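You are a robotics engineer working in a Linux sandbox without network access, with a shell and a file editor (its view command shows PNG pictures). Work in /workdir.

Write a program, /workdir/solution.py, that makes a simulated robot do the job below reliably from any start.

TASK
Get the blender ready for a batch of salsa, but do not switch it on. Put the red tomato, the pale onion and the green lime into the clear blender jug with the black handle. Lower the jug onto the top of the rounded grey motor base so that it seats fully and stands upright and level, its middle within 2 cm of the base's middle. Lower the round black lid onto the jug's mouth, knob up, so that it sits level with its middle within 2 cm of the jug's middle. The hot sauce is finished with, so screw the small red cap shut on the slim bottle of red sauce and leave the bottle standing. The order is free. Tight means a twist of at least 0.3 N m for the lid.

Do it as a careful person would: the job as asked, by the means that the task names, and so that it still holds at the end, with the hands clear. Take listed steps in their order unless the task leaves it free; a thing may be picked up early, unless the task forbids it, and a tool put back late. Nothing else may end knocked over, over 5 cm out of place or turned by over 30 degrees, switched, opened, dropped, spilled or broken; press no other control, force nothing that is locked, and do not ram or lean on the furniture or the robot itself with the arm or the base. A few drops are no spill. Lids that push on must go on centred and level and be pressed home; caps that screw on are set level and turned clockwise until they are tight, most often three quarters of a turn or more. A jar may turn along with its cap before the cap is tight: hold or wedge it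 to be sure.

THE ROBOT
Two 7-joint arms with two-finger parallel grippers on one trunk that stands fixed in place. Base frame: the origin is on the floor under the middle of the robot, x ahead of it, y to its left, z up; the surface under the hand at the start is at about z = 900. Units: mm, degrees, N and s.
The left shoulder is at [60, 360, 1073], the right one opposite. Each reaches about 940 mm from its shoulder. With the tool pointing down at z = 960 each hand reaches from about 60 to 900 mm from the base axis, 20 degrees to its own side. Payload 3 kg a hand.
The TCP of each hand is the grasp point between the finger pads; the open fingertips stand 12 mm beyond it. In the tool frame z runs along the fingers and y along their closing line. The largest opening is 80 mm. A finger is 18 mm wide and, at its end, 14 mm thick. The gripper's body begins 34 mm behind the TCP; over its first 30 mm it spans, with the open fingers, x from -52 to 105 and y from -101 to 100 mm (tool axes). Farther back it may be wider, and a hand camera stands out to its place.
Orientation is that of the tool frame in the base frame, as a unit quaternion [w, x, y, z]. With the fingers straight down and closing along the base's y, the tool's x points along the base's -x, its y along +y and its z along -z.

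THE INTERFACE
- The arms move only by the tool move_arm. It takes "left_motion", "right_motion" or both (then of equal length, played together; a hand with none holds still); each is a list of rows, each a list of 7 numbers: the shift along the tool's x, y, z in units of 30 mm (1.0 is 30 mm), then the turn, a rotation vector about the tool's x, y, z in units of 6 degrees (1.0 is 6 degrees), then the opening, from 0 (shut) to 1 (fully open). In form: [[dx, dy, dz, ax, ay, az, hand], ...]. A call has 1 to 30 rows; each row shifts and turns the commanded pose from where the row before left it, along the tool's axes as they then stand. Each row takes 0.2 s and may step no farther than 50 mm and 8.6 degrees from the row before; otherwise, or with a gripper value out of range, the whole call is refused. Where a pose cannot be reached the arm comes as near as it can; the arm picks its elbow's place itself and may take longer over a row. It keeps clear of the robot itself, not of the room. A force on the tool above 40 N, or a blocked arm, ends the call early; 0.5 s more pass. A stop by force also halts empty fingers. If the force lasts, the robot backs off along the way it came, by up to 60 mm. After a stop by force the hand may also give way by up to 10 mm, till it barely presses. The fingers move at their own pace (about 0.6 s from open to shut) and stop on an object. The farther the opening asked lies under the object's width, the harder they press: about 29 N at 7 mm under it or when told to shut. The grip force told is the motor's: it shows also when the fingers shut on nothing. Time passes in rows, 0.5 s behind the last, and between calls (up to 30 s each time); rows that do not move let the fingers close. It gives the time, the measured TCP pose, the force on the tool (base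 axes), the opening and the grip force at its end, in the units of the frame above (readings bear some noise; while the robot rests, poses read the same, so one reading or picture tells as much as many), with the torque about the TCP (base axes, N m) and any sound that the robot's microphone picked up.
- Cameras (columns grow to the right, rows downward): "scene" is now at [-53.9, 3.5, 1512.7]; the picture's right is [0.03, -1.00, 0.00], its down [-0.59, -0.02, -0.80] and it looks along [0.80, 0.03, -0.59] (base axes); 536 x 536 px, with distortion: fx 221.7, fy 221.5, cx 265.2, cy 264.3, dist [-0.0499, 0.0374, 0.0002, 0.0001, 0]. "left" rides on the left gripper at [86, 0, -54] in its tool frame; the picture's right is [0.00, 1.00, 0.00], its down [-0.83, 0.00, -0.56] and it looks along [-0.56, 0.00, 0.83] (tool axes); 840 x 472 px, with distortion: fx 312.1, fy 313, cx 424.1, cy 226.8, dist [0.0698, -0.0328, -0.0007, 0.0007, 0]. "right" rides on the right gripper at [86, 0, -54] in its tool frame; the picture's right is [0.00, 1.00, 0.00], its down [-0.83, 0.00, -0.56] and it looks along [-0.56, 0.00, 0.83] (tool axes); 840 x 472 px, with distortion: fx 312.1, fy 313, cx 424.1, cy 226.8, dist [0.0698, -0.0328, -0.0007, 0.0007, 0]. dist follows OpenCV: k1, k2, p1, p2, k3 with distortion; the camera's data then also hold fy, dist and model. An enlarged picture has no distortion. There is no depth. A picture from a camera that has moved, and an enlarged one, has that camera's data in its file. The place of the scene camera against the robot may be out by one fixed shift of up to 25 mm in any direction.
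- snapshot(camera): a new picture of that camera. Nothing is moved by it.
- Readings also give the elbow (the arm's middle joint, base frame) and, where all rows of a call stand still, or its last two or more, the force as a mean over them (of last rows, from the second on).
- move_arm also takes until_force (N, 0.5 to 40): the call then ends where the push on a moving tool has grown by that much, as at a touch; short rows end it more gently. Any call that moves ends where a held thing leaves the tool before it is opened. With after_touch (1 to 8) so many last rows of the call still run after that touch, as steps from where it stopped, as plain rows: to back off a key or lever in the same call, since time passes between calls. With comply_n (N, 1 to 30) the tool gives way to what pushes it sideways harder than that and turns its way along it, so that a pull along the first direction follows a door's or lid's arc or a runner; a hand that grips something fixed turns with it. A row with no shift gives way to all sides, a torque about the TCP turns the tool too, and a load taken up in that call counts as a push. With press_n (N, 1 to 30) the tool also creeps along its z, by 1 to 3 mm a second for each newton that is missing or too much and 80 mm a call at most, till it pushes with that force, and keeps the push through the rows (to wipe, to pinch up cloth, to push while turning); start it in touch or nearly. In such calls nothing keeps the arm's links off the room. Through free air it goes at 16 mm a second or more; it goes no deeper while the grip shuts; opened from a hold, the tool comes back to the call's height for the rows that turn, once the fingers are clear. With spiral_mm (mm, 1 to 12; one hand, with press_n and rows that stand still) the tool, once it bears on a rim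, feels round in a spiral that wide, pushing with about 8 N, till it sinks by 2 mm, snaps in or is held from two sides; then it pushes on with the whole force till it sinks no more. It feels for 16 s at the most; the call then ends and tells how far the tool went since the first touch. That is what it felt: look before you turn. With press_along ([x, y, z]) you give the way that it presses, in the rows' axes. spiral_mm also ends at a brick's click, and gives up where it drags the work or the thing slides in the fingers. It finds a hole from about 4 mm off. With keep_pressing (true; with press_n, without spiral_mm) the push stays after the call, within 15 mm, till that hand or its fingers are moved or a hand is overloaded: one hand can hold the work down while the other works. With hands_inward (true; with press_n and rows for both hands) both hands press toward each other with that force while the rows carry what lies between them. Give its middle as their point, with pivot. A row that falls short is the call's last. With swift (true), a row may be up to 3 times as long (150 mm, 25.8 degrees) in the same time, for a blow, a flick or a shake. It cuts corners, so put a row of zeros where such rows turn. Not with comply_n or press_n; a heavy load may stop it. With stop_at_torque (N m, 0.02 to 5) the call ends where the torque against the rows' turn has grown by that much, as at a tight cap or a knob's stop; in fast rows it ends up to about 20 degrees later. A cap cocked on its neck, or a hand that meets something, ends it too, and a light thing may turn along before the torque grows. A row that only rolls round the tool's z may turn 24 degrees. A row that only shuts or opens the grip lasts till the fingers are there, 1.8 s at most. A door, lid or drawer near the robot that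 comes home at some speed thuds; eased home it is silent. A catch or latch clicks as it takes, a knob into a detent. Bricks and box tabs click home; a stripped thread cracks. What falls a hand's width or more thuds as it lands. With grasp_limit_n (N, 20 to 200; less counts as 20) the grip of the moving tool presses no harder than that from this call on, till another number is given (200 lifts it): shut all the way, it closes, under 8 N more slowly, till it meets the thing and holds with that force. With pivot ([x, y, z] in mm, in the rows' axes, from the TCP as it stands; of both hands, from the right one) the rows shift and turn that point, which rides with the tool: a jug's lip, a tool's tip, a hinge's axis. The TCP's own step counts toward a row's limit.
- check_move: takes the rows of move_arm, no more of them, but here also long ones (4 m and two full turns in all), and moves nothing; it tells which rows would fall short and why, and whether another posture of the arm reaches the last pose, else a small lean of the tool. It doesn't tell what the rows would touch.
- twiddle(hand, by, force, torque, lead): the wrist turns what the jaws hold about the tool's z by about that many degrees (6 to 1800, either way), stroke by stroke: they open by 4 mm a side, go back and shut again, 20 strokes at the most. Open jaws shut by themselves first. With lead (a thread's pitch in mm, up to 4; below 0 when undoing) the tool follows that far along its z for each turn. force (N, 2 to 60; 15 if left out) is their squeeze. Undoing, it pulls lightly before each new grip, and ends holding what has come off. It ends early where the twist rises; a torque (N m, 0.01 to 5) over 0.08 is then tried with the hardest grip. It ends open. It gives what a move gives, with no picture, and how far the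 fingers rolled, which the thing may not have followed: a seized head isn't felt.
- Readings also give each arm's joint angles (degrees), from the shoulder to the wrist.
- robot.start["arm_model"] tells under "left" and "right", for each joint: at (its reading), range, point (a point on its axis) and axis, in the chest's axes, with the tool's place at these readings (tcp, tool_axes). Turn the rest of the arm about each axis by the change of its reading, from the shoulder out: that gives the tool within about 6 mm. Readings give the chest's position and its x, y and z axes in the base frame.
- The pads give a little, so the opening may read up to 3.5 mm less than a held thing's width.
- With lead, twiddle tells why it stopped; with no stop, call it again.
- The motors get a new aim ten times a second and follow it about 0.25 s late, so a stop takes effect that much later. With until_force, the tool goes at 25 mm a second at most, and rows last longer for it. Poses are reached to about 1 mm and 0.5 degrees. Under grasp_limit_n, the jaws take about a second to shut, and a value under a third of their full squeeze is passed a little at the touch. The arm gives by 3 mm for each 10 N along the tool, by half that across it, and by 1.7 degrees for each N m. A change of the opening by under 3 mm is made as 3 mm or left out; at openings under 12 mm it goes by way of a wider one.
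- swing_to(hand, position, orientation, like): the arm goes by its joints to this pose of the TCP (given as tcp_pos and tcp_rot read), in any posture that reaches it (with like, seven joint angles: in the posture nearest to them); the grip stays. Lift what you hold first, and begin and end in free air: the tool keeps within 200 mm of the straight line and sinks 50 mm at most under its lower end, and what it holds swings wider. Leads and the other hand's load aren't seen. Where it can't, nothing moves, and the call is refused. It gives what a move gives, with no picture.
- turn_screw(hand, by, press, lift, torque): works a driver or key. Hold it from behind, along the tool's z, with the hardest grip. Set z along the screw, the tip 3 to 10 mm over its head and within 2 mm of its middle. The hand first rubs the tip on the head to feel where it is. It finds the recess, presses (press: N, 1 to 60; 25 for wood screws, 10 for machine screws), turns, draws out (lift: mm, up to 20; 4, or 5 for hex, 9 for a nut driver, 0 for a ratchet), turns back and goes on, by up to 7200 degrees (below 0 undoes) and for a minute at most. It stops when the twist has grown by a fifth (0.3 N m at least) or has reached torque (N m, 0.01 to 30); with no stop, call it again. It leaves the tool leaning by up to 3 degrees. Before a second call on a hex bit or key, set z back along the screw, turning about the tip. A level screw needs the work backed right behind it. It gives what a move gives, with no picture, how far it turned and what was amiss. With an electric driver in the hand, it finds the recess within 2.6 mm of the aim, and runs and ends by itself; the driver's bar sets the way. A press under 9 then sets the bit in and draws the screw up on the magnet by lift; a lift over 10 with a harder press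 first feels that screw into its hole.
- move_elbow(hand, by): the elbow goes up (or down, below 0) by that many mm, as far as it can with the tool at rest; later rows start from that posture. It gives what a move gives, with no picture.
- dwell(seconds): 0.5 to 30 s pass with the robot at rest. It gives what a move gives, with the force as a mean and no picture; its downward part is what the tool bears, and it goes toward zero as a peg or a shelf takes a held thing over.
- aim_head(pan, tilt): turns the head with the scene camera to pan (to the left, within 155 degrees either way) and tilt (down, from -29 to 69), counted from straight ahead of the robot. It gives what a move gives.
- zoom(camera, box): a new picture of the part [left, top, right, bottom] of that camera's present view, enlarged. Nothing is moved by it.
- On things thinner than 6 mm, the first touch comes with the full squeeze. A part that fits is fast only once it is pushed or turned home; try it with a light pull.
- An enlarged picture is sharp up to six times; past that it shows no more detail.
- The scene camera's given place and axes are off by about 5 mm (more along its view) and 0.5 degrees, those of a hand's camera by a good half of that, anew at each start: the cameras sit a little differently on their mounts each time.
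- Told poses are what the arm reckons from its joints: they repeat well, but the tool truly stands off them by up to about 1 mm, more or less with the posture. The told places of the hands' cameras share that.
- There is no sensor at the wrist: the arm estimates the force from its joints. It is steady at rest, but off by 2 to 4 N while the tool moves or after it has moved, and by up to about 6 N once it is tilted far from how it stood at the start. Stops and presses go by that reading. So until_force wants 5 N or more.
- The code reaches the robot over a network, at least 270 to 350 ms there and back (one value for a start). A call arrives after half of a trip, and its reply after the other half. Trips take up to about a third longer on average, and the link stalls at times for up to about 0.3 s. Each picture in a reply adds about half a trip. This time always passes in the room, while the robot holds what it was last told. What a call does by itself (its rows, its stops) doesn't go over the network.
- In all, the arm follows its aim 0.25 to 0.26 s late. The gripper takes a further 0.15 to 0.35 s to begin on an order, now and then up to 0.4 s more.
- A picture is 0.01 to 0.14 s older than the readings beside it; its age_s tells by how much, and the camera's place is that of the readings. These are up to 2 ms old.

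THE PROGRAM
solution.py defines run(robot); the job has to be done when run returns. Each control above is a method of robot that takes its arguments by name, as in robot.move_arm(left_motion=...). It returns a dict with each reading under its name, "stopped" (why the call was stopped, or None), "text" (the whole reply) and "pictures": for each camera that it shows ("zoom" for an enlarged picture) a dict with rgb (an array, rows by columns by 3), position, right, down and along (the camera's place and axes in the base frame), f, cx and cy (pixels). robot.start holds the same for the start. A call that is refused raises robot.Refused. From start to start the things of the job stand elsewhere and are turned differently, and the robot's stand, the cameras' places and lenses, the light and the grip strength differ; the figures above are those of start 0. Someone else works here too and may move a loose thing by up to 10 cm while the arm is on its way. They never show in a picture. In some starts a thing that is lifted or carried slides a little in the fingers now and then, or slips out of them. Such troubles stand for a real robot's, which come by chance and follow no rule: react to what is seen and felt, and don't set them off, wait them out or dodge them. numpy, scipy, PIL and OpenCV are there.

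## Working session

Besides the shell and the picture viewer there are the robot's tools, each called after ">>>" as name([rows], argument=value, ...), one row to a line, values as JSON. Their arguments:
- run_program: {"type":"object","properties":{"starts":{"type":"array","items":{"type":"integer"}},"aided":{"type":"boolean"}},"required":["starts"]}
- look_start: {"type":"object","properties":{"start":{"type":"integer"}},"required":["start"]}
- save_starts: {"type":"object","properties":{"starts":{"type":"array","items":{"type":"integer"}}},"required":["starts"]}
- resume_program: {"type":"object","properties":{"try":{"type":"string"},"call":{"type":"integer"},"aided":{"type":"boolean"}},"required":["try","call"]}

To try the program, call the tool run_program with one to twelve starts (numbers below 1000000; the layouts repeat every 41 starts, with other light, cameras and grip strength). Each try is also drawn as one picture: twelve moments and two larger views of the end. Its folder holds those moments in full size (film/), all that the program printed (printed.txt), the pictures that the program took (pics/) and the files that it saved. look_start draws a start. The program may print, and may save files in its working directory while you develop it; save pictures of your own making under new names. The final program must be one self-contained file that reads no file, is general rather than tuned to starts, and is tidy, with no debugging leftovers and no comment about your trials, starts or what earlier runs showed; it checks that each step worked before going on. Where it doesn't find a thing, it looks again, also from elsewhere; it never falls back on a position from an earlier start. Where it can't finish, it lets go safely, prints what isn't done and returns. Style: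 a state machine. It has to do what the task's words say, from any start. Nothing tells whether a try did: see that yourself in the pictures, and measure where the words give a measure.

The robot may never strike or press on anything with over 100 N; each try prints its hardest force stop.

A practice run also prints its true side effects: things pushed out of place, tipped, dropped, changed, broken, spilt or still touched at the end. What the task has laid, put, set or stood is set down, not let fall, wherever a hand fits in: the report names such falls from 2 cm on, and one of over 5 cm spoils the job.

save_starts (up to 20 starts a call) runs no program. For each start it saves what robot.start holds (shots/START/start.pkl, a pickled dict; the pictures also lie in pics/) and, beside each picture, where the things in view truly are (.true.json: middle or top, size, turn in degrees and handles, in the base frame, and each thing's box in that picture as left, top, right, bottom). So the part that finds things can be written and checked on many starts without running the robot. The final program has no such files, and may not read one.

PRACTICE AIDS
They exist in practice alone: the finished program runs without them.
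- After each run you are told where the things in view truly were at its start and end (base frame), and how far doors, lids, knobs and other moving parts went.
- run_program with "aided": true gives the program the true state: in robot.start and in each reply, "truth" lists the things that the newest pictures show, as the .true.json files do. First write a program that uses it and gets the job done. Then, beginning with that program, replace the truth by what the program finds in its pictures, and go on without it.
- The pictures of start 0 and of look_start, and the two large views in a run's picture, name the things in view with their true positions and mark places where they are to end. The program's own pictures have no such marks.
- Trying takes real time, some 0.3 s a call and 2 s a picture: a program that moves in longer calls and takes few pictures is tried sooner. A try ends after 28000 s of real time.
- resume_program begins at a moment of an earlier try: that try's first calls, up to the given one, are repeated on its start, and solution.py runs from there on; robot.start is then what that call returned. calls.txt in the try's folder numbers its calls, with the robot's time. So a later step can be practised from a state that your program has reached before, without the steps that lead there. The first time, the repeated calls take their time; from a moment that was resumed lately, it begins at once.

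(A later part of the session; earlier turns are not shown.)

```bash
cd /workdir && cat src/a_head.py src/c_model.py
```

```text
"""Gets a blender ready for salsa and shuts the hot sauce. Units: mm, degrees, N."""
import contextlib
import copy
import itertools
from collections import Counter

import cv2
import numpy as np
from scipy.sparse.csgraph import dijkstra
from scipy.spatial.transform import Rotation

HANDS = ("left", "right")
OTHER = {"left": "right", "right": "left"}
FRUITS = ("onion", "lime", "tomato")
COUNTER = 900.0
UP = np.array([0.0, 0.0, 1.0])


class Trouble(Exception):
    """A step did not go as meant; the state machine looks again and retries."""


class Refusal(Trouble):
    """The robot refused a call, and nothing moved."""


class Slip(Trouble):
    """A held thing shifted in the fingers or left them."""


# ---------------------------------------------------------------- geometry

def spin(axis, degrees):
    """Rotation matrices about one axis, for any array of angles."""
    x, y, z = axis
    k = np.array([[0, -z, y], [z, 0, -x], [-y, x, 0]], float)
    t = np.radians(np.asarray(degrees, float))[..., None, None]
    return np.eye(3) + np.sin(t) * k + (1 - np.cos(t)) * (k @ k)


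def tool_axes(yaw, pitch=0.0, roll=0.0):
    """Fingers down, tipped by pitch towards the heading yaw, then rolled about themselves.

    With roll 0 the hand camera is on the low side, with roll 180 on the high side."""
    return spin(UP, yaw) @ spin((0, -1, 0), pitch) @ np.diag([-1.0, 1, -1]) @ spin(UP, roll)


def heading(degrees):
    t = np.radians(np.asarray(degrees, float))
    return np.stack([np.cos(t), np.sin(t), 0 * t], -1)


def bearing(v):
    return np.degrees(np.arctan2(v[..., 1], v[..., 0]))


def wrap(degrees):
    return (degrees + 180) % 360 - 180


def norm(v):
    return np.linalg.norm(v, axis=-1)


def unit(v):
    return v / (norm(v)[..., None] + 1e-9)


def flat(v):
    return np.asarray(v, float) * (1, 1, 0)


def apply(rot, v):
    return (rot @ np.asarray(v, float)[..., None])[..., 0]


def rotvec(rot):
    return Rotation.from_matrix(rot).as_rotvec()


def grid(*axes):
    return np.stack(np.meshgrid(*axes, indexing="ij"), -1).reshape(-1, len(axes)).astype(float)


def span(reach, step):
    return np.arange(-round(reach / step), round(reach / step) + 1) * step


# ---------------------------------------------------------------- the arms and the room

JUG_HEIGHT, BASE_HEIGHT, LID_PLUG, NECK_HEIGHT, CAP_SEAT = 205, 150, 12, 183, 187


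def hand_balls(opening):
    """Balls (x, y, z, radius) in the tool frame that fill the gripper, its camera and the flange."""
    balls = [(-41, 0, -57, 14), (-41, 0, -71, 14), (91, 0, -66, 27), (60, 0, -82, 14),
             (0, 0, -128, 46), (0, 0, -160, 46)]
    for side in (-1, 1):
        balls += [(0, side * (opening / 2 + y), z, r) for y, z, r in ((7, 3.5, 9), (12, -11, 10), (14, -26, 11))]
        balls += [(0, side * 70, -126, 30)]
    balls += [(x, y, -44, 10) for x in (-10, 10) for y in np.linspace(-92, 92, 12)]
    balls += [(0, y, z, r) for z, r in ((-62, 24), (-88, 27)) for y in np.linspace(r - 102, 102 - r, 6)]
    return np.array(balls, float)


class Arm:
    """Kinematics of one arm, for many postures at once."""

    def __init__(self, start, hand):
        model, chest = start["arm_model"][hand], np.array(start["chest axes"], float)
        self.rest = np.array(model["at"], float)
        self.low, self.high = np.array(model["range"], float).T
        self.point = start["chest position"] + np.array(model["point"]) @ chest
        self.axis = unit(np.array(model["axis"]) @ chest)
        self.tcp = start["chest position"] + np.array(model["tcp"]) @ chest
        self.tool = Rotation.from_matrix((np.array(model["tool_axes"]) @ chest).T).as_matrix()
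        self.shoulder = self.point[0]
        p, a, flange = self.point, self.axis, self.tcp - 207 * self.tool[:, 2]
        forearm, inner = a[4] * np.sign((p[3] - p[4]) @ a[4]), -a[5] * np.sign(p[0, 1])
        balls = [(2, p[0] + t * (p[2] - p[0]), 72) for t in (0.3, 0.65, 1)]
        balls += [(3, p[3] + s * a[3], 70) for s in (-40, 40)]
        balls += [(4, p[4] + s * forearm, 66) for s in (310, 230, 160)]
        balls += [(4, p[4] + s * forearm + t * inner, r) for s, r in ((85, 56), (0, 60)) for t in (0, 68)]
        balls += [(5, flange, 54), (5, flange - 42 * self.tool[:, 2], 50), (5, (flange + p[4]) / 2, 58)]
        self.link, self.ball, self.radius = (np.array(column) for column in zip(*balls))

    def frames(self, q):
        rot, shift = np.eye(3), np.zeros(3)
        rots, shifts = [], []
        for j in range(7):
            turn = spin(self.axis[j], q[:, j] - self.rest[j])
            shift = shift + apply(rot, self.point[j] - turn @ self.point[j])
            rot = rot @ turn
            rots.append(rot)
            shifts.append(shift)
        return np.stack(rots, 1), np.stack(shifts, 1)

    def pose(self, q):
        rot, shift = self.frames(q)
        return rot[:, 6] @ self.tcp + shift[:, 6], rot[:, 6] @ self.tool

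    def link_balls(self, q):
        rot, shift = self.frames(q)
        return apply(rot[:, self.link], self.ball) + shift[:, self.link]

    def follow(self, q, place, axes, rounds, free_roll=False):
        """Least joint motion towards the poses; gives the postures and how far they miss."""
        for _ in range(rounds):
            rot, shift = self.frames(q)
            tcp, axis = rot[:, 6] @ self.tcp + shift[:, 6], apply(rot, self.axis)
            lever = tcp[:, None] - apply(rot, self.point) - shift
            jac = np.concatenate([np.cross(axis, lever) / 300, axis], 2)
            miss = np.hstack([(place - tcp) / 300, rotvec(axes @ (rot[:, 6] @ self.tool).swapaxes(1, 2))])
            step = (jac @ np.linalg.solve(jac.swapaxes(1, 2) @ jac + 3e-4 * np.eye(6), miss[..., None]))[..., 0]
            q = q + np.degrees(step) * np.minimum(1, 0.5 / (np.abs(step).max(1, keepdims=True) + 1e-9))
            if free_roll:
                middle = (self.low[6] + self.high[6]) / 2
                q[:, 6] = middle + wrap(q[:, 6] - middle)
            q = np.clip(q, self.low, self.high)
        return q, 300 * norm(miss)

    def postures(self, place, axes, rng):
        """One posture for each pose, found from a random elbow-up one."""
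        q = rng.normal((0, 20, 0, 90, 0, 70, 0), (0, 15, 30, 15, 45, 20, 0), (len(place), 7))
        q[:, 0] = self.axis[0, 2] * bearing(place - self.shoulder) - 0.8 * q[:, 2]
        roll = rotvec(self.pose(q)[1].swapaxes(1, 2) @ axes)[:, 2]
        q[:, 6] += np.degrees(roll) * np.sign(self.axis[6] @ self.tool[:, 2])
        return self.follow(q, place, axes, 22, free_roll=True)

    def slack(self, q):
        """Degrees left to the nearest joint limit, or to the stretched elbow."""
        return np.minimum(np.minimum(q - self.low, self.high - q).min(1), q[:, 3] - 27)


# Furniture as boxes in the room's frame: microwave, its dial, its handle, wall, wall cupboard, its handles, oven.
BOXES = np.array([((72, 602, 0), (465, 1102, 1192)), ((56, 625, 0), (78, 700, 1090)),
                  ((22, 722, 0), (78, 772, 1180)), ((645, -2000, 0), (900, 2000, 2500)),
                  ((372, 140, 1492), (900, 1060, 2500)), ((350, 500, 1540), (400, 630, 2500)),
                  ((0, -1500, 0), (900, -640, 1285))], np.float32)

# Each thing as upright rings about its foot: (offset along its yaw, inner and outer radius, bottom, top).
RINGS = {
    "tomato": [(0, 0, 33, 0, 54)], "lime": [(0, 0, 28, 0, 46)], "onion": [(0, 0, 37, 0, 58), (0, 0, 15, 0, 78)],
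    "lid": [(0, 0, 74, 0, 24), (0, 0, 26, 0, 39)], "cap": [(0, 0, 14, 0, 18)],
    "bottle": [(0, 0, 24, 0, 115), (0, 0, 15, 0, 188)],
    "base": [(0, 0, 85, 0, 115), (0, 0, 73, 0, 150)], "dial": [(0, 0, 104, 65, 105)],
    "jug": [(0, 0, 63, 0, 110), (0, 64, 68.5, 60, 205)],
    "handle": [(106, 0, 11, 80, 188), (85, 0, 11, 168, 188), (85, 0, 11, 65, 100)],
}
OWNERS = {"handle": "jug", "dial": "base"}


def circle_of_balls(count, offset, height, radius):
    return [(*(offset * heading(a))[:2], height, radius) for a in np.arange(count) * 360 / count]


# Each thing as balls about its foot, for when it is carried.
LOADS = {
    "tomato": [(0, 0, 27, 33)], "lime": [(0, 0, 25, 28)], "onion": [(0, 0, 35, 38)], "cap": [(0, 0, 12, 14)],
    "lid": circle_of_balls(16, 63, 11, 11) + circle_of_balls(6, 30, 14, 14),
    "bottle": circle_of_balls(5, 14, 10, 10) + [(0, 0, h, 25) for h in (35, 65, 95, 125)],
    "jug": circle_of_balls(10, 40, 12, 12) + circle_of_balls(8, 38, 52, 25)
           + [(0, 0, h, 68) for h in (100, 135, 170)] + [(106, 0, h, 13) for h in (90, 115, 140, 175)],
}


class World:
    """Where the room and the things are believed to be."""

    def __init__(self):
        self.origin, self.turn = np.zeros(3), 0.0
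        self.place, self.yaw = {}, {}

    def to_room(self, points):
        return (points - self.origin) @ spin(UP, self.turn)

    def from_room(self, points):
        return points @ spin(UP, -self.turn) + self.origin

    def on_counter(self, points, margin=0):
        x, y = np.moveaxis(self.to_room(points)[..., :2], -1, 0)
        beside = (y < 606 - margin) | (x < 76 - margin)
        return (x > margin) & (x < 680 - margin) & (y > margin) & (y < 800) & beside

    def supposing(self, name, place):
        other = copy.deepcopy(self)
        other.place[name] = place
        return other

    def with_blender_ready(self):
        other = self.supposing("jug", self.place["base"] + BASE_HEIGHT * UP)
        other.place = {name: place for name, place in other.place.items() if name not in FRUITS}
        other.place["lid"], other.yaw["lid"] = other.place["jug"] + (JUG_HEIGHT - LID_PLUG) * UP, 0
        other.yaw["jug"] = bearing(other.place["base"] - other.place["bottle"])
        return other

    def rings(self, skip=()):
        """The things and the post of the head as rings: x, y, inner and outer radius, bottom, top, least gap.

        The base's dial may face any way, so its ring is only to be avoided where that can be done."""
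        rings = [(-54, 0, 0, 90, 0, 1600, -np.inf)]
        for name, parts in RINGS.items():
            owner = OWNERS.get(name, name)
            if owner in self.place and name not in skip:
                foot, ahead = self.place[owner], heading(self.yaw[owner])
                rings += [(*(foot + d * ahead)[:2], r0, r1, foot[2] + h0, foot[2] + h1, 4 if name == "dial" else -np.inf)
                          for d, r0, r1, h0, h1 in parts]
        return rings

    def free_spots(self, name, radius):
        """Places on the counter with room for a thing, and the gap around it at each."""
        room = grid(np.arange(radius + 25, 340, 20), np.arange(radius + 25, 590 - radius, 20), [COUNTER])
        base = self.to_room(self.place["base"])
        on_cord = (room[:, 0] > base[0]) & (np.abs(room[:, 1] - base[1]) < radius + 100)
        spots = self.from_room(room[~on_cord])
        gap = np.full(len(spots), 150.0)
        for x, y, _, outer, *_ in self.rings(held(name)):
            gap = np.minimum(gap, norm(spots[:, :2] - (x, y)) - outer - radius)
        return spots[gap > 12], gap[gap > 12]

    def clearance(self, centres, radii, rings, others=None):
        """Least gap, for each row of balls, to the room, the rings and other balls; 60 counts as far."""
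        points = centres.reshape(-1, 3).astype(np.float32)
        radius = np.broadcast_to(radii, centres.shape[:2]).ravel().astype(np.float32)
        gap = np.minimum(4 * (points[:, 2] - radius - COUNTER), 60)
        room = self.to_room(points).astype(np.float32).T
        x, y, z = np.ascontiguousarray(points.T)
        reach = radius + 60
        for low, high in BOXES:
            out = [np.maximum(np.maximum(low[i] - room[i], room[i] - high[i]), 0) for i in range(3)]
            gap = np.minimum(gap, np.sqrt(out[0] ** 2 + out[1] ** 2 + out[2] ** 2) - radius)
        for cx, cy, r0, r1, z0, z1, least in rings:
            near = np.flatnonzero((z - reach < z1) & (np.abs(y - cy) < reach + r1))
            rho = np.hypot(x[near] - cx, y[near] - cy)
            out = np.hypot(np.maximum(np.maximum(r0 - rho, rho - r1), 0),
                           np.maximum(np.maximum(z0 - z[near], z[near] - z1), 0))
            gap[near] = np.minimum(gap[near], np.maximum(out - radius[near], least))
        if others is not None:
            low, high = others[:, :3].min(0) - 130, others[:, :3].max(0) + 130
            near = np.flatnonzero(((points > low - radius[:, None]) & (points < high + radius[:, None])).all(1))
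            for ball in others.astype(np.float32):
                gap[near] = np.minimum(gap[near], norm(points[near] - ball[:3]) - ball[3] - radius[near])
        return gap.reshape(centres.shape[:2]).min(1)
```

```bash
cd /workdir && cat src/d_plan.py
```

```text
# ---------------------------------------------------------------- planning

APPROACH, LIFT, HOVER = 90, 22, 24
CAMERA_PLACE = np.array([86.0, 0, -54])
CAMERA_AXES = np.array([(0, 1, 0), (-0.8266, 0, -0.5628), (-0.5628, 0, 0.8266)])

# For each thing: opening on the way in, the leans of the tool that suit it, the best lean, the cost per degree off it.
GRIPS = {
    "tomato": (80, (-30, -15, 0, 15, 30, 45), 0, 0.3), "lime": (76, (-30, -15, 0, 15, 30, 45), 15, 0.1),
    "onion": (80, (-30, 0, 15, 30, 40, 50), 40, 0.6), "lid": (78, (-20, 0, 12, 25, 35, 43, 50), 12, 0.3),
    "cap": (52, (-25, -12, 0, 12, 25, 40), 0, 0.4), "bottle": (56, (-33, -24, -12, 0), -12, 0.15),
    "jug": (40, (-20, -10, 0, 10, 20, 30, 38, 45), 0, 0.8),
}


class Batch(dict):
    """Equally long arrays that describe candidate motions, one row each."""

    __getattr__ = dict.__getitem__

    def take(self, index):
        return Batch({key: value[index] for key, value in self.items()})

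    def best(self, count, rng=None):
        """The cheapest possible rows; with rng, a varied choice among the cheap ones."""
        cost = self.cost if rng is None else self.cost + rng.exponential(12, len(self.cost))
        order = np.argsort(cost)[:count]
        return self.take(order[np.isfinite(cost[order])])

    def times(self, count):
        return self.take(np.repeat(np.arange(len(self.cost)), count))


def penalty(value, least, enough, weight):
    return np.where(value < least, np.inf, weight * np.maximum(enough - value, 0))


def between(start, end, count):
    """Poses along the straight line and the shortest turn from one pose to another."""
    turn = rotvec(end[1] @ np.swapaxes(start[1], -1, -2))
    return [(start[0] + t * (end[0] - start[0]), Rotation.from_rotvec(t * turn).as_matrix() @ start[1])
            for t in np.arange(1, count + 1) / count]


def steps(start, end, shift, turn):
    angle = np.degrees(norm(rotvec(end[1] @ np.swapaxes(start[1], -1, -2))))
    return int(np.ceil(max(np.max(norm(end[0] - start[0])) / shift, np.max(angle) / turn, 1)))


def grasps(name, yaw_of_thing):
    """Ways to take a thing: tool axes, the TCP's offset from the thing's foot, and a cost."""
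    _, leans, best_lean, weight = GRIPS[name]
    yaw, lean, side = grid(np.arange(0, 360, 10), leans, (-1, 1) if name == "jug" else (0,)).T
    axes, tilt = tool_axes(yaw, lean, 180), np.radians(np.abs(lean))
    tip = 12 * np.cos(tilt) + 9 * np.sin(tilt)
    cost = weight * np.abs(lean - best_lean)
    short, height = 0 * yaw, 0 * yaw
    if name == "jug":
        height += JUG_HEIGHT - 27 + 0.33 * np.abs(lean)
        pinch = 66.5 * side[:, None] * axes[:, :, 1]
        cost += penalty(np.abs(wrap(bearing(pinch) - yaw_of_thing)), 35, 60, 0.3)
        cost += penalty(np.abs(wrap(bearing(pinch + axes @ CAMERA_PLACE) - yaw_of_thing)), 22, 40, 0.6)
    elif name == "onion":
        height, short = height + 32, np.maximum(5, 46 * np.cos(tilt) - 32)
    elif name == "lime":
        height += 23
        cost += 0.5 * np.maximum(np.abs(wrap(2 * (yaw - yaw_of_thing))) / 2 - 15, 0)
    else:
        height += {"tomato": 21, "lid": 26.5 + tip, "cap": 3.5 + tip, "bottle": 169}[name]
        short += 2 * (name == "tomato")
    offset = height[:, None] * UP - short[:, None] * axes[:, :, 2] + 66.5 * side[:, None] * axes[:, :, 1]
    return Batch(axes=axes, offset=offset, lean=lean, cost=cost)


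def load_in_tool(name, yaw_of_thing, axes, offset):
    """The balls of a held thing, in the tool frame of each grasp."""
    balls = np.array(LOADS[name], float)
    centres = (balls[:, :3] @ spin(UP, yaw_of_thing).T - offset[:, None]) @ axes
    return np.concatenate([centres, np.broadcast_to(balls[:, 3:], centres.shape[:2] + (1,))], -1)


def held(name):
    return (name, "handle") if name == "jug" else (name,)


class Planner:
    """Tries many candidate motions of one arm on the model and keeps the best."""

    def __init__(self, world, arm, other_arm, other_posture, rng):
        self.world, self.arm, self.rng = world, arm, rng
        q = other_posture[None]
        place, axes = other_arm.pose(q)
        gripper = np.array([(0, y, z, r) for y in (-72, -24, 24, 72) for z, r in ((-55, 28), (-100, 32))]
                           + [(0, -30, -10, 22), (0, 30, -10, 22), (-41, 0, -64, 18), (91, 0, -66, 27), (0, 0, -150, 48)], float)
        gripper[:, :3] = place + gripper[:, :3] @ axes[0].T
        self.others = np.vstack([np.c_[other_arm.link_balls(q)[0], other_arm.radius + 10], gripper])
        self.extra_rings = []

    def tool_gap(self, place, axes, opening, skip=(), load=None):
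        balls = np.broadcast_to(hand_balls(opening), (len(place),) + hand_balls(opening).shape)
        if load is not None:
            balls = np.concatenate([balls, load], 1)
        centres = place[:, None] + balls[..., :3] @ axes.swapaxes(1, 2)
        return self.world.clearance(centres, balls[..., 3], self.world.rings(skip), self.others)

    def arm_gap(self, q, skip=()):
        rings = self.world.rings(skip) + self.extra_rings
        return self.world.clearance(self.arm.link_balls(q), self.arm.radius, rings, self.others)

    def posture_cost(self, q, miss, skip=()):
        return (penalty(-miss, -3, -3, 0) + penalty(self.arm.slack(q), 4, 18, 1.5)
                + penalty(self.arm_gap(q, skip), 0, 30, 0.8))

    def with_postures(self, batch, place, axes, tries, skip=()):
        """The batch with several postures for the pose of each row."""
        batch = batch.times(tries)
        if len(batch.cost):
            q, miss = self.arm.postures(np.repeat(place, tries, 0), np.repeat(axes, tries, 0), self.rng)
            odd = 0.08 * np.abs(q[:, 2]) + 0.04 * np.abs(q[:, 4])
            batch.update(q=q, cost=batch.cost + self.posture_cost(q, miss, skip) + odd)
        return batch

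    def trace(self, q, poses, opening, skip=(), load=None):
        """Follows straight moves through the poses; gives the last postures and the worst cost on the way."""
        q, worst = q.copy(), np.zeros(len(q))
        least = np.minimum(self.tool_gap(*poses[0], opening, skip, load) - 0.5, 3)
        for start, end in zip(poses, poses[1:]):
            for place, axes in between(start, end, steps(start, end, 35, 12)):
                live = np.flatnonzero(np.isfinite(worst))
                if len(live):
                    q[live], miss = self.arm.follow(q[live], place[live], axes[live], 3)
                    gap = self.tool_gap(place[live], axes[live], opening, skip, None if load is None else load[live])
                    cost = self.posture_cost(q[live], miss, skip) + penalty(gap, least[live], 22, 1.5)
                    worst[live] = np.maximum(worst[live], cost)
        return q, worst

    def approaches(self, batch, opening, skip, tries=3, distance=APPROACH, count=400):
        """Of poses to arrive at along the tool's axis, those that can be done; q_before is where that begins."""
        batch = batch.take(norm(batch.place - 207 * batch.axes[:, :, 2] - self.arm.shoulder) < 800)
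        if len(batch.cost):
            batch["cost"] = batch.cost + penalty(self.tool_gap(batch.place, batch.axes, opening, skip), 3, 15, 1)
            batch = batch.best(count)
        batch = self.with_postures(batch, batch.place, batch.axes, tries, skip).best(count, self.rng)
        if len(batch.cost):
            before = batch.place - distance * batch.axes[:, :, 2]
            q, cost = self.trace(batch.q, [(batch.place, batch.axes), (before, batch.axes)], opening, skip)
            batch.update(before=before, q_before=q, cost=batch.cost + cost)
        return batch.best(count)

    def carries(self, name, batch, goals, count=240):
        """Paths for a thing, from grasps (q, place, axes, offset, lean) to goals for its foot (foot, cost)."""
        opening, skip = GRIPS[name][0], held(name)
        batch = Batch(batch, load=load_in_tool(name, self.world.yaw[name], batch.axes, batch.offset))
        batch = batch.times(max(12, 1500 // len(batch.cost)))
        size = len(batch.cost)
        goal = goals.take(self.rng.integers(len(goals.cost), size=size))
        turn = bearing(goal.foot - self.arm.shoulder) - bearing(batch.place - self.arm.shoulder)
        turn = np.clip(turn * self.rng.random(size) + self.rng.normal(0, 40, size), -150, 150)
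        twist = spin(UP, turn)
        end_axes, end = twist @ batch.axes, goal.foot + apply(twist, batch.offset)
        if "lean" in goals:
            end_axes = tool_axes(bearing(-np.cross(UP, end_axes[:, :, 1])), goal.lean, 180)
            end = goal.foot + apply(end_axes @ batch.axes.swapaxes(1, 2), batch.offset - 27 * UP) + 27 * UP
        gap = self.tool_gap(end, end_axes, opening, skip)
        cost = batch.cost + goal.cost + 0.05 * np.abs(turn) + penalty(gap, 3, 10, 1.5)
        if name == "jug":
            handle = goal.foot + 106 * heading(self.world.yaw[name] + turn)
            for other in {"bottle", "cap"} & set(self.world.place):
                cost += penalty(norm(flat(handle - self.world.place[other])), 0, 170, 0.15)
        batch.update(end=end, end_axes=end_axes, foot=goal.foot, turn=turn, cost=cost)
        batch = batch.best(size)
        if len(batch.cost):
            q, miss = self.arm.follow(batch.q, batch.end + HOVER * UP, batch.end_axes, 14)
            batch["cost"] = batch.cost + self.posture_cost(q, miss, skip)
            batch = batch.best(count // 6, self.rng)
        if len(batch.cost):
            batch = self._route(batch.times(count // len(batch.cost)), name)
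        return batch

    def _route(self, batch, name):
        opening, skip, size = GRIPS[name][0], held(name), len(batch.cost)
        lifted, hover = batch.place + LIFT * UP, batch.end + HOVER * UP
        rise = self.rng.choice([0, 0, 25, 50, 90, 150, 220], size)
        level = np.maximum(lifted[:, 2], hover[:, 2]) + rise
        corners = []
        for point in (lifted, hover):
            back = self.rng.choice([0, 0, 50, 110, 190], size)[:, None] * unit(flat(self.arm.shoulder - point))
            corners.append(flat(point) + back + level[:, None] * UP)
        corners[1][:, 2] -= self.rng.choice([0, 1], size) * rise * (hover[:, 2] > lifted[:, 2] + 100)
        path = np.stack([lifted, *corners, hover], 1)
        poses = [(path[:, i], batch.axes if i < 2 else batch.end_axes) for i in range(4)]
        q, _ = self.arm.follow(batch.q, lifted, batch.axes, 3)
        q, carrying = self.trace(q, poses, opening, skip, batch.load)
        away = batch.end - 60 * batch.end_axes[:, :, 2]
        q_away, leaving = self.trace(q, [(p, batch.end_axes) for p in (hover, batch.end, away)], opening, skip)
        length = norm(np.diff(path, axis=1)).sum(1)
        batch.update(path=path, q_end=q, cost=batch.cost + carrying + 0.3 * leaving + 0.02 * length + 0.05 * rise)
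        return batch.best(5)

    def fetches(self, name):
        batch = grasps(name, self.world.yaw[name])
        batch["place"] = self.world.place[name] + batch.offset
        return self.approaches(batch, GRIPS[name][0], (name,))

    def transfer(self, name, goals):
        """The best ways, if any, to take a thing from where it is to one of the goals."""
        batch = self.fetches(name)
        if len(batch.cost):
            batch = self.carries(name, batch.best(125, self.rng), goals)
        return batch

    def stations(self, foot):
        """Postures with the fingers straight down on the cap of a bottle that stands at foot."""
        yaw = np.arange(0, 360, 20.0)
        offset = np.tile(CAP_SEAT * UP, (len(yaw), 1))
        batch = Batch(axes=tool_axes(yaw), offset=offset, place=foot + offset, cost=0 * yaw)
        gap = self.tool_gap(batch.place, batch.axes, 44, ("bottle", "cap"))
        batch["cost"] = batch.cost + penalty(gap.min(), 6, 20, 1.5)
        batch = self.approaches(batch, GRIPS["cap"][0], ("bottle", "cap"), 2, 45)
        if len(batch.cost):
            batch["cost"] = batch.cost + 0.05 * np.abs(batch.q[:, 6] - (self.arm.low[6] + self.arm.high[6]) / 2)
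        return batch.best(3, self.rng)

    def holds(self, foot):
        """Ways to hold the standing bottle from the side, under a hand that turns above it."""
        yaw, lean = grid(bearing(foot - self.arm.shoulder) + span(100, 10), (60, 64)).T
        offset = 87 * UP - 5 * heading(yaw)
        batch = Batch(axes=tool_axes(yaw, lean), offset=offset, place=foot + offset, cost=0 * yaw)
        self.extra_rings = [(foot[0], foot[1], 0, 105, foot[2] + 218, foot[2] + 330, -np.inf)]
        batch = self.approaches(batch, 72, ("bottle", "cap"), tries=6)
        self.extra_rings = []
        return batch

    def free_path(self, q_from, q_to, q_rest, margin):
        """Postures to pass through from one posture to another, a margin clear of all; None if none is found."""
        nodes = [q_from[None], q_to[None], q_rest[None]]
        for q in (q_from, q_to):
            place, axes = self.arm.pose(q[None])
            rise, back = grid((0, 80, 180, 320), (0, 120, 260)).T
            place = place + rise[:, None] * UP + back[:, None] * unit(flat(self.arm.shoulder - place))
            nodes.append(self.arm.follow(np.tile(q, (len(place), 1)), place, axes, 12)[0][1:])
        nodes = np.vstack(nodes)
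        mixed = nodes[self.rng.integers(len(nodes), size=(2, 60))].mean(0) + self.rng.normal(0, 15, (60, 7))
        nodes = np.vstack([nodes, np.clip(mixed, self.arm.low + 5, self.arm.high - 5)])
        gaps = self.body_gap(nodes)
        keep = (gaps > margin + 3) | (np.arange(len(nodes)) < 2)
        nodes, gaps = nodes[keep], gaps[keep]
        length = norm((nodes[:, None] - nodes) * (1, 1, 1, 1, 0.6, 0.6, 0.3)) + 15
        checked = set()
        for _ in range(300):
            previous = dijkstra(length, indices=1, return_predecessors=True)[1]
            if previous[0] < 0:
                break
            route = [0]
            while route[-1] != 1:
                route.append(previous[route[-1]])
            for a, b in zip(route, route[1:]):
                if (a, b) not in checked:
                    line = np.linspace(nodes[a], nodes[b], int(length[a, b] / 3))
                    from_ends = norm(self.arm.pose(line)[0][:, None] - self.arm.pose(line[[0, -1]])[0])
                    wanted = np.minimum((gaps[[a, b]] - 3 + 0.15 * from_ends).min(1), margin)
                    if (self.body_gap(line) < wanted).any():
                        length[a, b] = length[b, a] = 0
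                        break
                    checked.add((a, b))
            else:
                return nodes[route]
        return None

    def body_gap(self, q):
        return np.minimum(self.tool_gap(*self.arm.pose(q), 80), self.arm_gap(q))

    def viewpoint(self, target, eyes, q_now):
        """A posture and pose from which the hand camera, at one of the eyes, looks at the target; or None."""
        eye = np.repeat(eyes, 12, 0)
        along = unit(target - eye)
        right = unit(np.cross(along, heading(np.tile(np.arange(0, 360, 30), len(eyes)))))
        camera = np.stack([right, np.cross(along, right), along], 1)
        axes = camera.swapaxes(1, 2) @ CAMERA_AXES
        place = eye - axes @ CAMERA_PLACE
        cost = penalty(self.tool_gap(place, axes, 80), 25, 45, 1) + 25 * (1 + axes[:, 2, 2])
        batch = Batch(place=place, axes=axes, cost=cost).best(150)
        batch = self.with_postures(batch, batch.place, batch.axes, 2).best(300)
        if len(batch.cost):
            batch["cost"] = batch.cost + 0.1 * norm((batch.q - q_now) * (1, 1, 1, 1, 0.6, 0.6, 0.3))
            return batch.best(1).take(0)
        return None


def goal_at(foot):
    return Batch(foot=np.array([foot]), cost=np.zeros(1))


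def cost_of(plan):
    return np.inf if plan is None else plan.cost


def radius_of(name):
    return max(ring[2] for ring in RINGS[name])


def spread(spots, cost, count):
    """The cheapest spots that are not close to one another."""
    chosen = []
    for i in np.argsort(cost):
        if len(chosen) < count and all(norm(spots[i] - spots[j]) > 50 for j in chosen):
            chosen.append(i)
    return spots[chosen]


class Tactics:
    """Chooses which hand does a step and how. A plan is one row of a batch, with its hand, thing and goal."""

    def __init__(self, start):
        self.arms = {hand: Arm(start, hand) for hand in HANDS}
        self.rng = np.random.default_rng(0)
        self.rest = {}

    def aim_rest(self, target):
        """Resting postures, out of each other's way, from which both hand cameras overlook the target."""
        for hand, side in zip(HANDS, (1, -1)):
            place = np.array([[310, 330 * side, 1400.0]])
            axes = tool_axes(0.6 * bearing(target - place), -5)
            self.rest[hand] = self.arms[hand].follow(np.array([[0, -25, 0, 100, 0, 105, 0.0]]), place, axes, 25)[0][0]

    def planner(self, world, hand, other_posture=None):
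        other_posture = self.rest[OTHER[hand]] if other_posture is None else other_posture
        return Planner(world, self.arms[hand], self.arms[OTHER[hand]], other_posture, self.rng)

    def direct(self, world, name, goals, goal):
        plans = [(hand, self.planner(world, hand).transfer(name, goals)) for hand in HANDS]
        plans = [Batch(batch.take(0), hand=hand, name=name, goal=goal) for hand, batch in plans if len(batch.cost)]
        return min(plans, key=lambda plan: plan.cost, default=None)

    def to_best_spot(self, world, name, spots, costs):
        costs = np.array(costs, float)
        goals = Batch(foot=spots, cost=costs).best(6)
        return self.direct(world, name, goals, "counter") if len(goals.cost) else None

    def transfer(self, world, name, goals, goal):
        """A plan to the goal; where that is out of reach or tight, one to a spot from which it is easier."""
        plan = self.direct(world, name, goals, goal)
        if cost_of(plan) > 75:
            spots, gap = world.free_spots(name, radius_of(name))
            spots = spread(spots, 0.1 * norm(flat(spots) - (500, 0, 0)) + np.maximum(60 - gap, 0), 6)
            onward = [self.direct(world.supposing(name, spot), name, goals, goal) for spot in spots]
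            relay = self.to_best_spot(world, name, spots, [cost_of(step) + 25 for step in onward])
            if cost_of(relay) < cost_of(plan):
                return relay
        return plan

    def fetch_cost(self, world, name):
        return min(np.min(self.planner(world, hand).fetches(name).cost, initial=np.inf) for hand in HANDS)

    def onto_base(self, world):
        """A plan to put the jug on the base; or first, to move a thing that the jug would shut in there."""
        top = world.place["base"] + BASE_HEIGHT * UP
        later = world.supposing("jug", top)
        for name in ("lid",) + FRUITS:
            if name in world.place and self.fetch_cost(later, name) > max(60, self.fetch_cost(world, name) + 25):
                spots, gap = world.free_spots(name, radius_of(name))
                spots = spread(spots, np.maximum(40 - gap, 0) - 0.1 * norm(flat(spots - top)), 6)
                costs = [self.fetch_cost(later.supposing(name, spot), name) for spot in spots]
                plan = self.to_best_spot(world, name, spots, np.where(np.array(costs) < 45, costs, np.inf))
                if plan is not None:
                    return plan
        return self.transfer(world, "jug", goal_at(top), "base")

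    def onto_jug(self, world):
        return self.transfer(world, "lid", goal_at(world.place["jug"] + JUG_HEIGHT * UP), "jug")

    def into_jug(self, world, name):
        lean, height = grid((0, 15, 30, 45, 55), (-14, -6, 2, 10, 18)).T
        foot = world.place["jug"] + (JUG_HEIGHT - 27 + height)[:, None] * UP
        return self.transfer(world, name, Batch(foot=foot, lean=lean, cost=0.8 * height + 0.1 * lean), "jug")

    def screwing(self, world, tries=1):
        """A plan for one hand to hold the bottle where it stands and the other to turn the cap, or None."""
        plans, foot = [], world.place["bottle"]
        for hand in HANDS * tries:
            turns = self.planner(world, OTHER[hand]).stations(foot)
            for turn in map(turns.take, range(len(turns.cost))):
                hold = self.planner(world, hand, turn.q).holds(foot)
                if len(hold.cost):
                    plans.append(Batch(hold.take(0), hand=hand, name="bottle", goal="held", turn=turn,
                                       cost=turn.cost + hold.cost[0]))
                    break
        return min(plans, key=lambda plan: plan.cost, default=None)

    def onto_bottle(self, world):
        """A plan to set the cap on the bottle; or first, to bring the bottle where both hands can work on it.

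        Its total is the cost of all the work on the sauce."""
        def capping(world, transfer):
            return transfer(world, "cap", goal_at(world.place["bottle"] + NECK_HEIGHT * UP), "bottle")

        plans, here = [], self.screwing(world, 2)
        plan = here and capping(world, self.transfer)
        if plan:
            plans.append(Batch(plan, total=here.cost + plan.cost))
        if not plans or plans[0].total > 100:
            spots, gap = world.free_spots("bottle", radius_of("bottle"))
            apart = norm(flat(spots - world.place["cap"]))
            cost = np.maximum(100 - gap, 0) + np.maximum(150 - apart, 0) + 0.06 * norm(flat(spots) - (500, -50, 0))
            spots = spread(spots, cost, 14)
            there = [self.screwing(world.supposing("bottle", spot)) for spot in spots]
            move = self.to_best_spot(world, "bottle", spots, [cost_of(plan) for plan in there])
            if move and norm(move.foot - world.place["bottle"]) > 40:
                onward = capping(world.supposing("bottle", move.foot), self.direct)
                plans.append(Batch(move, total=move.cost + min(cost_of(onward), 150) + 50))
        return min(plans, key=lambda plan: plan.total, default=None)

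    def sauce_goes_first(self, world):
        """Whether the sauce is easier to shut now than once the jug stands on the base."""
        now, later = (self.onto_bottle(state) for state in (world, world.with_blender_ready()))
        return now is not None and (later is None or now.total + 5 < later.total)

    def back_to(self, world, name, home):
        shifts = grid(span(20, 10), span(20, 10), [0])
        shifts = shifts[world.on_counter(home + shifts, radius_of(name)) | (norm(shifts) == 0)]
        return self.direct(world, name, Batch(foot=home + shifts, cost=0.5 * norm(shifts)), "home")
```

```bash
cd /workdir && cat src/b_vision.py
```

```text
# ---------------------------------------------------------------- vision

class View:
    """A picture, its camera, and colour maps on which outlines are scored."""

    def __init__(self, picture, shift=(0, 0, 0), cast=None):
        self.axes = np.array([picture["right"], picture["down"], picture["along"]], float)
        self.origin = np.array(picture["position"], float) + np.array(shift, float) @ self.axes
        self.f = np.array([picture["f"], picture.get("fy", picture["f"])], float)
        self.centre = np.array([picture["cx"], picture["cy"]], float)
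        self.dist = picture.get("dist")
        self.log = np.log(picture["rgb"].astype(np.float32) + 12)
        self.size = np.array(self.log.shape[1::-1])
        self.cast = self._colour_cast() if cast is None else cast
        self._maps = {}

    def _colour_cast(self):
        pixels = self.log[::4, ::4].reshape(-1, 3)
        chroma = pixels - pixels.mean(1, keepdims=True)
        return np.median(chroma[np.argsort(norm(chroma))[:len(chroma) // 2]], 0)

    def project(self, points):
        """Pixels of points; those behind the camera or far aside land off the picture."""
        local = (np.asarray(points) - self.origin) @ self.axes.T
        depth = np.maximum(local[..., 2], 1e-3)
        x, y = np.clip(local[..., 0] / depth, -1.7, 1.7), np.clip(local[..., 1] / depth, -1.7, 1.7)
        if self.dist is not None:
            k1, k2, p1, p2, _ = self.dist
            r2 = np.minimum(x * x + y * y, 2.9)
            k = 1 + k1 * r2 + k2 * r2 * r2
            x, y = (x * k + 2 * p1 * x * y + p2 * (r2 + 2 * x * x),
                    y * k + p1 * (r2 + 2 * y * y) + 2 * p2 * x * y)
        return np.stack([x, y], -1) * self.f + self.centre

    def shows(self, points, margin=2):
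        pixels = self.project(points)
        return ((pixels > margin) & (pixels < self.size - 1 - margin)).all(-1)

    def pixel_size(self, point):
        return max((np.asarray(point) - self.origin) @ self.axes[2], 30) / self.f[0]

    def map(self, colour, blur):
        """How much of a colour each pixel has, scaled so that a good edge is a step of one."""
        key = colour, round(np.log(max(blur, 0.7)) * 3)
        if key not in self._maps:
            r, g, b = cv2.split((self.log - self.cast).astype(np.float32))
            red, yellow, light = r - g, (r + g) / 2 - b, (r + g + b) / 3
            if colour == "red":
                image = np.clip(red - 0.5 * np.maximum(g - b - 0.1, 0), 0, 1.1) / 0.35
            elif colour == "green":
                image = np.clip(g - b - 2 * np.maximum(red, 0), 0, 1.2) / 0.4
            elif colour == "pale":
                image = np.maximum(yellow - 2 * np.maximum(yellow - 0.55, 0)
                                   - 2 * np.maximum(red - 0.25, 0) - 2 * np.maximum(-red, 0), -0.05) / 0.13
            elif colour == "tint":
                image = ((g + b) / 2 - r) / 0.008
            else:
                image = light / {"dark": -0.25, "light": 0.25}[colour]
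            self._maps[key] = cv2.GaussianBlur(image, (0, 0), np.exp(key[1] / 3))
        return self._maps[key]

    def sample(self, image, points):
        """The image at an N x M array of points; NaN where they are off the picture."""
        pixels = self.project(points).astype(np.float32)
        return cv2.remap(image, pixels[..., 0], pixels[..., 1], cv2.INTER_LINEAR,
                         borderMode=cv2.BORDER_CONSTANT, borderValue=float("nan"))

    def contrast(self, colour, points, outward, shifts, width):
        """For each shift of an outline: how well its inside stands out (-1 to 1), and the share in view."""
        size = self.pixel_size(points.mean(0) + shifts.mean(0))
        width = max(width, 1.3 * size)
        image = self.map(colour, 0.45 * width / size)
        moved = points + shifts[:, None]
        step = self.sample(image, moved - width * outward) - self.sample(image, moved + width * outward)
        return np.nan_to_num(0.75 * np.tanh(step) + 0.25 * np.tanh(step / 4)).mean(1), np.isfinite(step).mean(1)

    def alignment(self, curves, blur):
        """For closed curves (N x M points): how well edges of either sign run along each, and its share in view."""
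        if ("edges", blur) not in self._maps:
            gy, gx = np.gradient(cv2.GaussianBlur(self.log.mean(2), (0, 0), 1))
            doubled = np.dstack([gy * gy - gx * gx, -2 * gx * gy]) / (gx * gx + gy * gy + 1.6e-5)[..., None]
            self._maps["edges", blur] = cv2.GaussianBlur(doubled, (0, 0), blur)
        pixels = self.project(curves)
        x, y = np.moveaxis(unit(np.roll(pixels, -1, 1) - np.roll(pixels, 1, 1)), -1, 0)
        edges = self.sample(self._maps["edges", blur], curves)
        along = edges[..., 0] * (x * x - y * y) + edges[..., 1] * 2 * x * y
        return np.nan_to_num(along).mean(1), np.isfinite(along).mean(1)

    def drain(self, hull):
        """Takes the colour out of the silhouette of a known thing, so that it passes for no other."""
        if self.shows(hull.mean(0), -60):
            mask = cv2.fillConvexPoly(np.zeros(self.log.shape[:2], np.uint8),
                                      cv2.convexHull(self.project(hull).round().astype(np.int32)), 1) > 0
            self.log[mask] = self.log[mask].mean(1, keepdims=True) + self.cast
            self._maps = {}

    def outline(self, hull, count):
        """Evenly spaced points on the silhouette of a convex cloud, and their outward directions."""
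        look = unit(hull.mean(0) - self.origin)
        across = unit(np.cross(look, (0.01, 0.02, 1)))
        plane = np.array([across, np.cross(look, across)])
        rays = hull - self.origin
        image = (rays @ plane.T) / np.maximum(rays @ look, 1)[:, None]
        ring = cv2.convexHull((image * 1000).astype(np.float32), returnPoints=False).ravel()
        ring = np.append(ring, ring[0])
        length = np.append(0, np.cumsum(norm(np.diff(image[ring], axis=0))))
        at = np.linspace(0, length[-1], count, endpoint=False)
        points = np.stack([np.interp(at, length, column) for column in hull[ring].T], -1)
        outward = unit(np.cross(np.roll(points, -1, 0) - np.roll(points, 1, 0), points - self.origin))
        return points, outward * np.sign((outward * (points - points.mean(0))).sum())


def turned(*rings):
    """Points on a body of revolution, from (radius, height) pairs."""
    circle = heading(np.arange(0, 360, 7.5))
    return np.vstack([circle * r + UP * h for r, h in rings])


def egg(a, b, c, height, boxy=1.0):
    t = np.radians(np.linspace(-85, 85, 15))
    rings = zip(np.cos(t) ** boxy, np.sign(t) * np.abs(np.sin(t)) ** boxy)
    return turned(*rings) * (a, b, c) + UP * height


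def rod(a, b, radius):
    ball = egg(radius, radius, radius, 0)[::5]
    return np.vstack([ball + a, ball + b])


# Each thing as convex parts about its foot, x along its yaw: (colour, weight, points).
SHAPES = {
    "tomato": [("red", 1, egg(32.5, 32.5, 24.5, 25, 0.85))],
    "onion": [("pale", 1, egg(36.5, 36.5, 32, 32))],
    "lime": [("green", 1, egg(28.5, 24, 23, 23))],
    "lid": [("dark", 1, turned((61, 0), (73, 12), (73, 23), (25, 38)))],
    "jug": [("dark", 0.65, turned((51, 0), (51, 25))),
            ("dark", 0.35, rod((108, 0, 95), (108, 0, 170), 8.5))],
    "base": [("dark", 1, turned((15, 150)))],
    "bottle": [("red", 0.5, turned((21, 4), (21, 90))), ("red", 0.5, turned((13.6, 163), (13.6, 167.5)))],
    "bottle side": [("red", 0.35, turned((13.6, 163), (13.3, 186.5))), ("red", 0.65, turned((21.8, 4), (21.8, 90)))],
    "neck": [("red", 1, turned((13.6, 163), (13.6, 167.5)))],
    "cap": [("red", 1, turned((13.3, 0), (13.3, 16), (12, 18)))],
    "cap top": [("red", 1, turned((13.3, 0), (13.3, 16), (12, 18)))],
    "cap on": [("red", 1, turned((13.6, 163), (13.3, 186.5), (12, 188.5)))],
}
# Circles that show as thin edges on the clear jug, as (radius, height): its rim; the blade's hub and the collar.
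JUG_RIM, JUG_BOTTOM = (69.5, 205), [(28.5, 28), (51, 31)]
RED_HULLS = {"tomato": egg(36, 36, 28, 25), "bottle": turned((26, 0), (26, 120), (17, 170))}


def match(views, name, place, yaw, shifts, width, count=40, parts=2):
    """Score of a shape at place + each shift, as a mean over the views that show it."""
    total, weight = np.zeros(len(shifts)), np.zeros(len(shifts))
    for view in views:
        for colour, share, cloud in SHAPES[name][:parts]:
            hull = place + cloud @ spin(UP, yaw).T
            if view.shows(hull.mean(0) + shifts[::max(1, len(shifts) // 9)], -60).any():
                points, outward = view.outline(hull, count)
                used = points[:, 2] > place[2] + (3 if name == "cap top" else -3)
                score, seen = view.contrast(colour, points[used], outward[used], shifts, width)
                total += share * score
                weight += share * seen
    return total / np.maximum(weight, max(0.7, 0.6 * len(views)))


def refine(views, name, place, yaw, reach):
    """Best place and yaw of a thing within reach of a guess, and the score there."""
    step, score, first = max(reach / 6, 1.5), 0.0, True
    while reach > 0.6:
        if name in ("jug", "lime"):
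            half = (180 if name == "jug" else 90) if first else 8
            yaws = yaw + span(half, 6 if first else 2)
            scores = [match(views, name, place, y, np.zeros((1, 3)), max(step, 3))[0] for y in yaws]
            yaw = yaws[np.argmax(scores)]
        shifts = grid(span(reach, step), span(reach, step), [0])
        scores = match(views, name, place, yaw, shifts, np.clip(step, 1.2, 5), 64)
        place, score = place + shifts[scores.argmax()], scores.max()
        reach, step, first = min(1.5 * step, 0.6 * reach), step / 3, False
    return place, wrap(yaw), score


def slide_in_fingers(view, name, foot):
    """How far a held thing hangs lower than believed, and the score there."""
    drops = np.arange(-3, 18, 0.5)
    scores = match([view], name, foot, 0, -drops[:, None] * UP, 2, 64)
    return drops[scores.argmax()], scores.max()


def search(views, name, tiles, allowed):
    """Best match of a thing over square tiles of 80 mm, among the allowed places."""
    shifts = grid(span(40, 5), span(40, 5), [0])
    found = []
    for tile in tiles:
        scores = np.where(allowed(tile + shifts), match(views, name, tile, 0, shifts, 5, 24, 1), -1)
        found.append((scores.max(), tile + shifts[scores.argmax()]))
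    found.sort(key=lambda item: -item[0])
    fits = [refine(views, name, place, 0.0, 9) for score, place in found[:6] if score > 0]
    return max(fits, key=lambda fit: fit[2], default=(None, 0.0, 0.0))


def circle_match(view, circles, feet, ups, blur):
    """Score of some of the jug's circles, at each of many feet and directions of its axis."""
    tilts = Rotation.from_rotvec(np.cross(UP, ups)).as_matrix()
    total, seen = np.sum([view.alignment(feet[:, None] + turned(c) @ tilts.swapaxes(1, 2), blur) for c in circles], 0)
    return total / np.maximum(seen, 0.55 * len(circles))


def standing_jug(view, foot, reach, filled):
    """Best foot of the upright jug near a guess, and the score there, from close by."""
    for reach, step, blur in (reach, 1, 2), (1.2, 0.3, 1):
        shifts = grid(span(reach, step), span(reach, step), [0])
        tint, seen = view.contrast("tint", foot + turned(JUG_RIM), turned((1, 0)), shifts, 1.8)
        edges = circle_match(view, [JUG_RIM] if filled else [JUG_RIM, *JUG_BOTTOM], foot + shifts, UP[None], blur)
        scores = edges + (0.5 if filled else 0.2) * (tint / np.maximum(seen, 0.55) - edges)
        foot = foot + shifts[scores.argmax()]
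    return foot, scores.max()


def hanging_jug(view, middle, drop):
    """Foot and axis of the jug in the fingers, and the score. As taken, it hung from middle down by drop."""
    def fit(circles, feet, middles, blur):
        scores = circle_match(view, circles, feet, unit(middles - feet), blur)
        return feet[scores.argmax()], np.broadcast_to(middles, feet.shape)[scores.argmax()], scores.max()

    foot = fit(JUG_BOTTOM, middle - drop * UP + grid(span(54, 2), span(54, 2), (-2, -14)), middle, 2)[0]
    ray = foot + JUG_BOTTOM[0][1] * UP - view.origin
    tries = grid(span(4, 2), span(4, 2), middle[2] - drop - foot[2] + np.arange(-32, 8, 0.7))
    foot, middle, _ = fit([JUG_RIM, *JUG_BOTTOM], foot + tries[:, 2:] * ray / ray[2], middle + flat(tries), 2)
    foot, middle, score = fit([JUG_RIM, *JUG_BOTTOM], foot + grid(*[span(2, 0.5)] * 3), middle, 1)
    return foot, unit(middle - foot), score


def fruit_in_jug(view, name, foot):
    """Score of the best place for a fruit inside the jug."""
    shifts = grid(span(48, 4), span(48, 4), [0])
    return max(match([view], name, foot + height * UP, 0, shifts[norm(shifts) < 48], 4).max() for height in (30, 55, 80, 105))


def camera_shift(view, tcp, axes, opening):
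    """How far a hand camera truly sits from its told place, from the edges of the finger pads."""
    points, outward = [], []
    for side, t in itertools.product((-1, 1), np.linspace(0.1, 0.85, 10)):
        y = side * (opening / 2 + 9.25)
        points += [(9.2, y, -4.4 + 15 * t), (9.2 - 17 * t, y, -4.4)]
        outward += [(0, side, 0)] * 2
    points, outward = tcp + np.array(points) @ axes.T, np.array(outward) @ axes.T
    best = np.zeros(3)
    for reach, step, width in (9, 1, 1.0), (1.5, 0.3, 0.6), (0.4, 0.1, 0.5):
        shifts = best + grid(*[span(reach, step)] * 3) * (1, 1, 2)
        moved = points - (shifts @ view.axes)[:, None]
        image = view.map("light", 1.8 * width)
        steps = view.sample(image, moved + width * outward) - view.sample(image, moved - width * outward)
        scores = np.nan_to_num(np.tanh(steps / 4)).mean(1)
        best = shifts[scores.argmax()]
    return best, scores.max()


# Edges of the furniture in the room's frame: two ends, and the way to the darker side. The frame's origin
# is under the front right corner of the work counter, x towards the wall and y to the left.
ROOM_EDGES = (((0, 10, 900), (0, 590, 900), (-1, 0, 0)), ((0, -84, 900), (0, -400, 900), (-1, 0, 0)),
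              ((10, 0, 900), (550, 0, 900), (0, -1, 0)), ((10, -74, 900), (550, -74, 900), (0, 1, 0)),
              ((115, 606, 1186), (400, 606, 1186), (0, -1, 0)), ((108, 620, 1186), (108, 900, 1186), (-1, 0, 0)))


def find_room(views):
    """The room frame's origin and yaw, and the score, from the straight edges of the furniture."""
    plan = grid(np.arange(100, 1100, 3), np.arange(-800, 800, 3), [COUNTER]).reshape(334, -1, 3)
    votes = np.zeros(90)
    for view in views:
        gx, gy = np.gradient(cv2.GaussianBlur(view.sample(view.map("light", 1), plan), (0, 0), 1.5))
        good = np.isfinite(gx + gy)
        angles = np.round(np.degrees(np.arctan2(gy[good], gx[good]))).astype(int) % 90
        votes += np.bincount(angles, np.clip(np.hypot(gx, gy)[good] - 0.05, 0, 0.3), 90)
    square = np.argmax(votes + np.roll(votes, 1) + np.roll(votes, -1))
    points = np.vstack([np.linspace(a, b, 14) for a, b, _ in ROOM_EDGES])
    darker = np.repeat([edge[2] for edge in ROOM_EDGES], 14, 0)

    def fit(yaw, shifts, width):
        rot = spin(UP, yaw).T
        scores = sum(v.contrast("light", points @ rot, darker @ rot, shifts, width)[0] for v in views)
        return scores.max() / len(views), yaw, shifts[scores.argmax()]

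    wide = grid(np.arange(50, 750, 10), np.arange(-700, 700, 10), [0])
    best = max((fit(yaw, wide, 10) for yaw in (square - 90, square)), key=lambda item: item[0])
    for reach, step, turn in (15, 3, 0.6), (4, 1, 0.2):
        shifts = best[2] + grid(span(reach, step), span(reach, step), [0])
        best = max((fit(best[1] + d, shifts, 4) for d in span(5 * turn, turn)), key=lambda item: item[0])
    return best[2], best[1], best[0]
```

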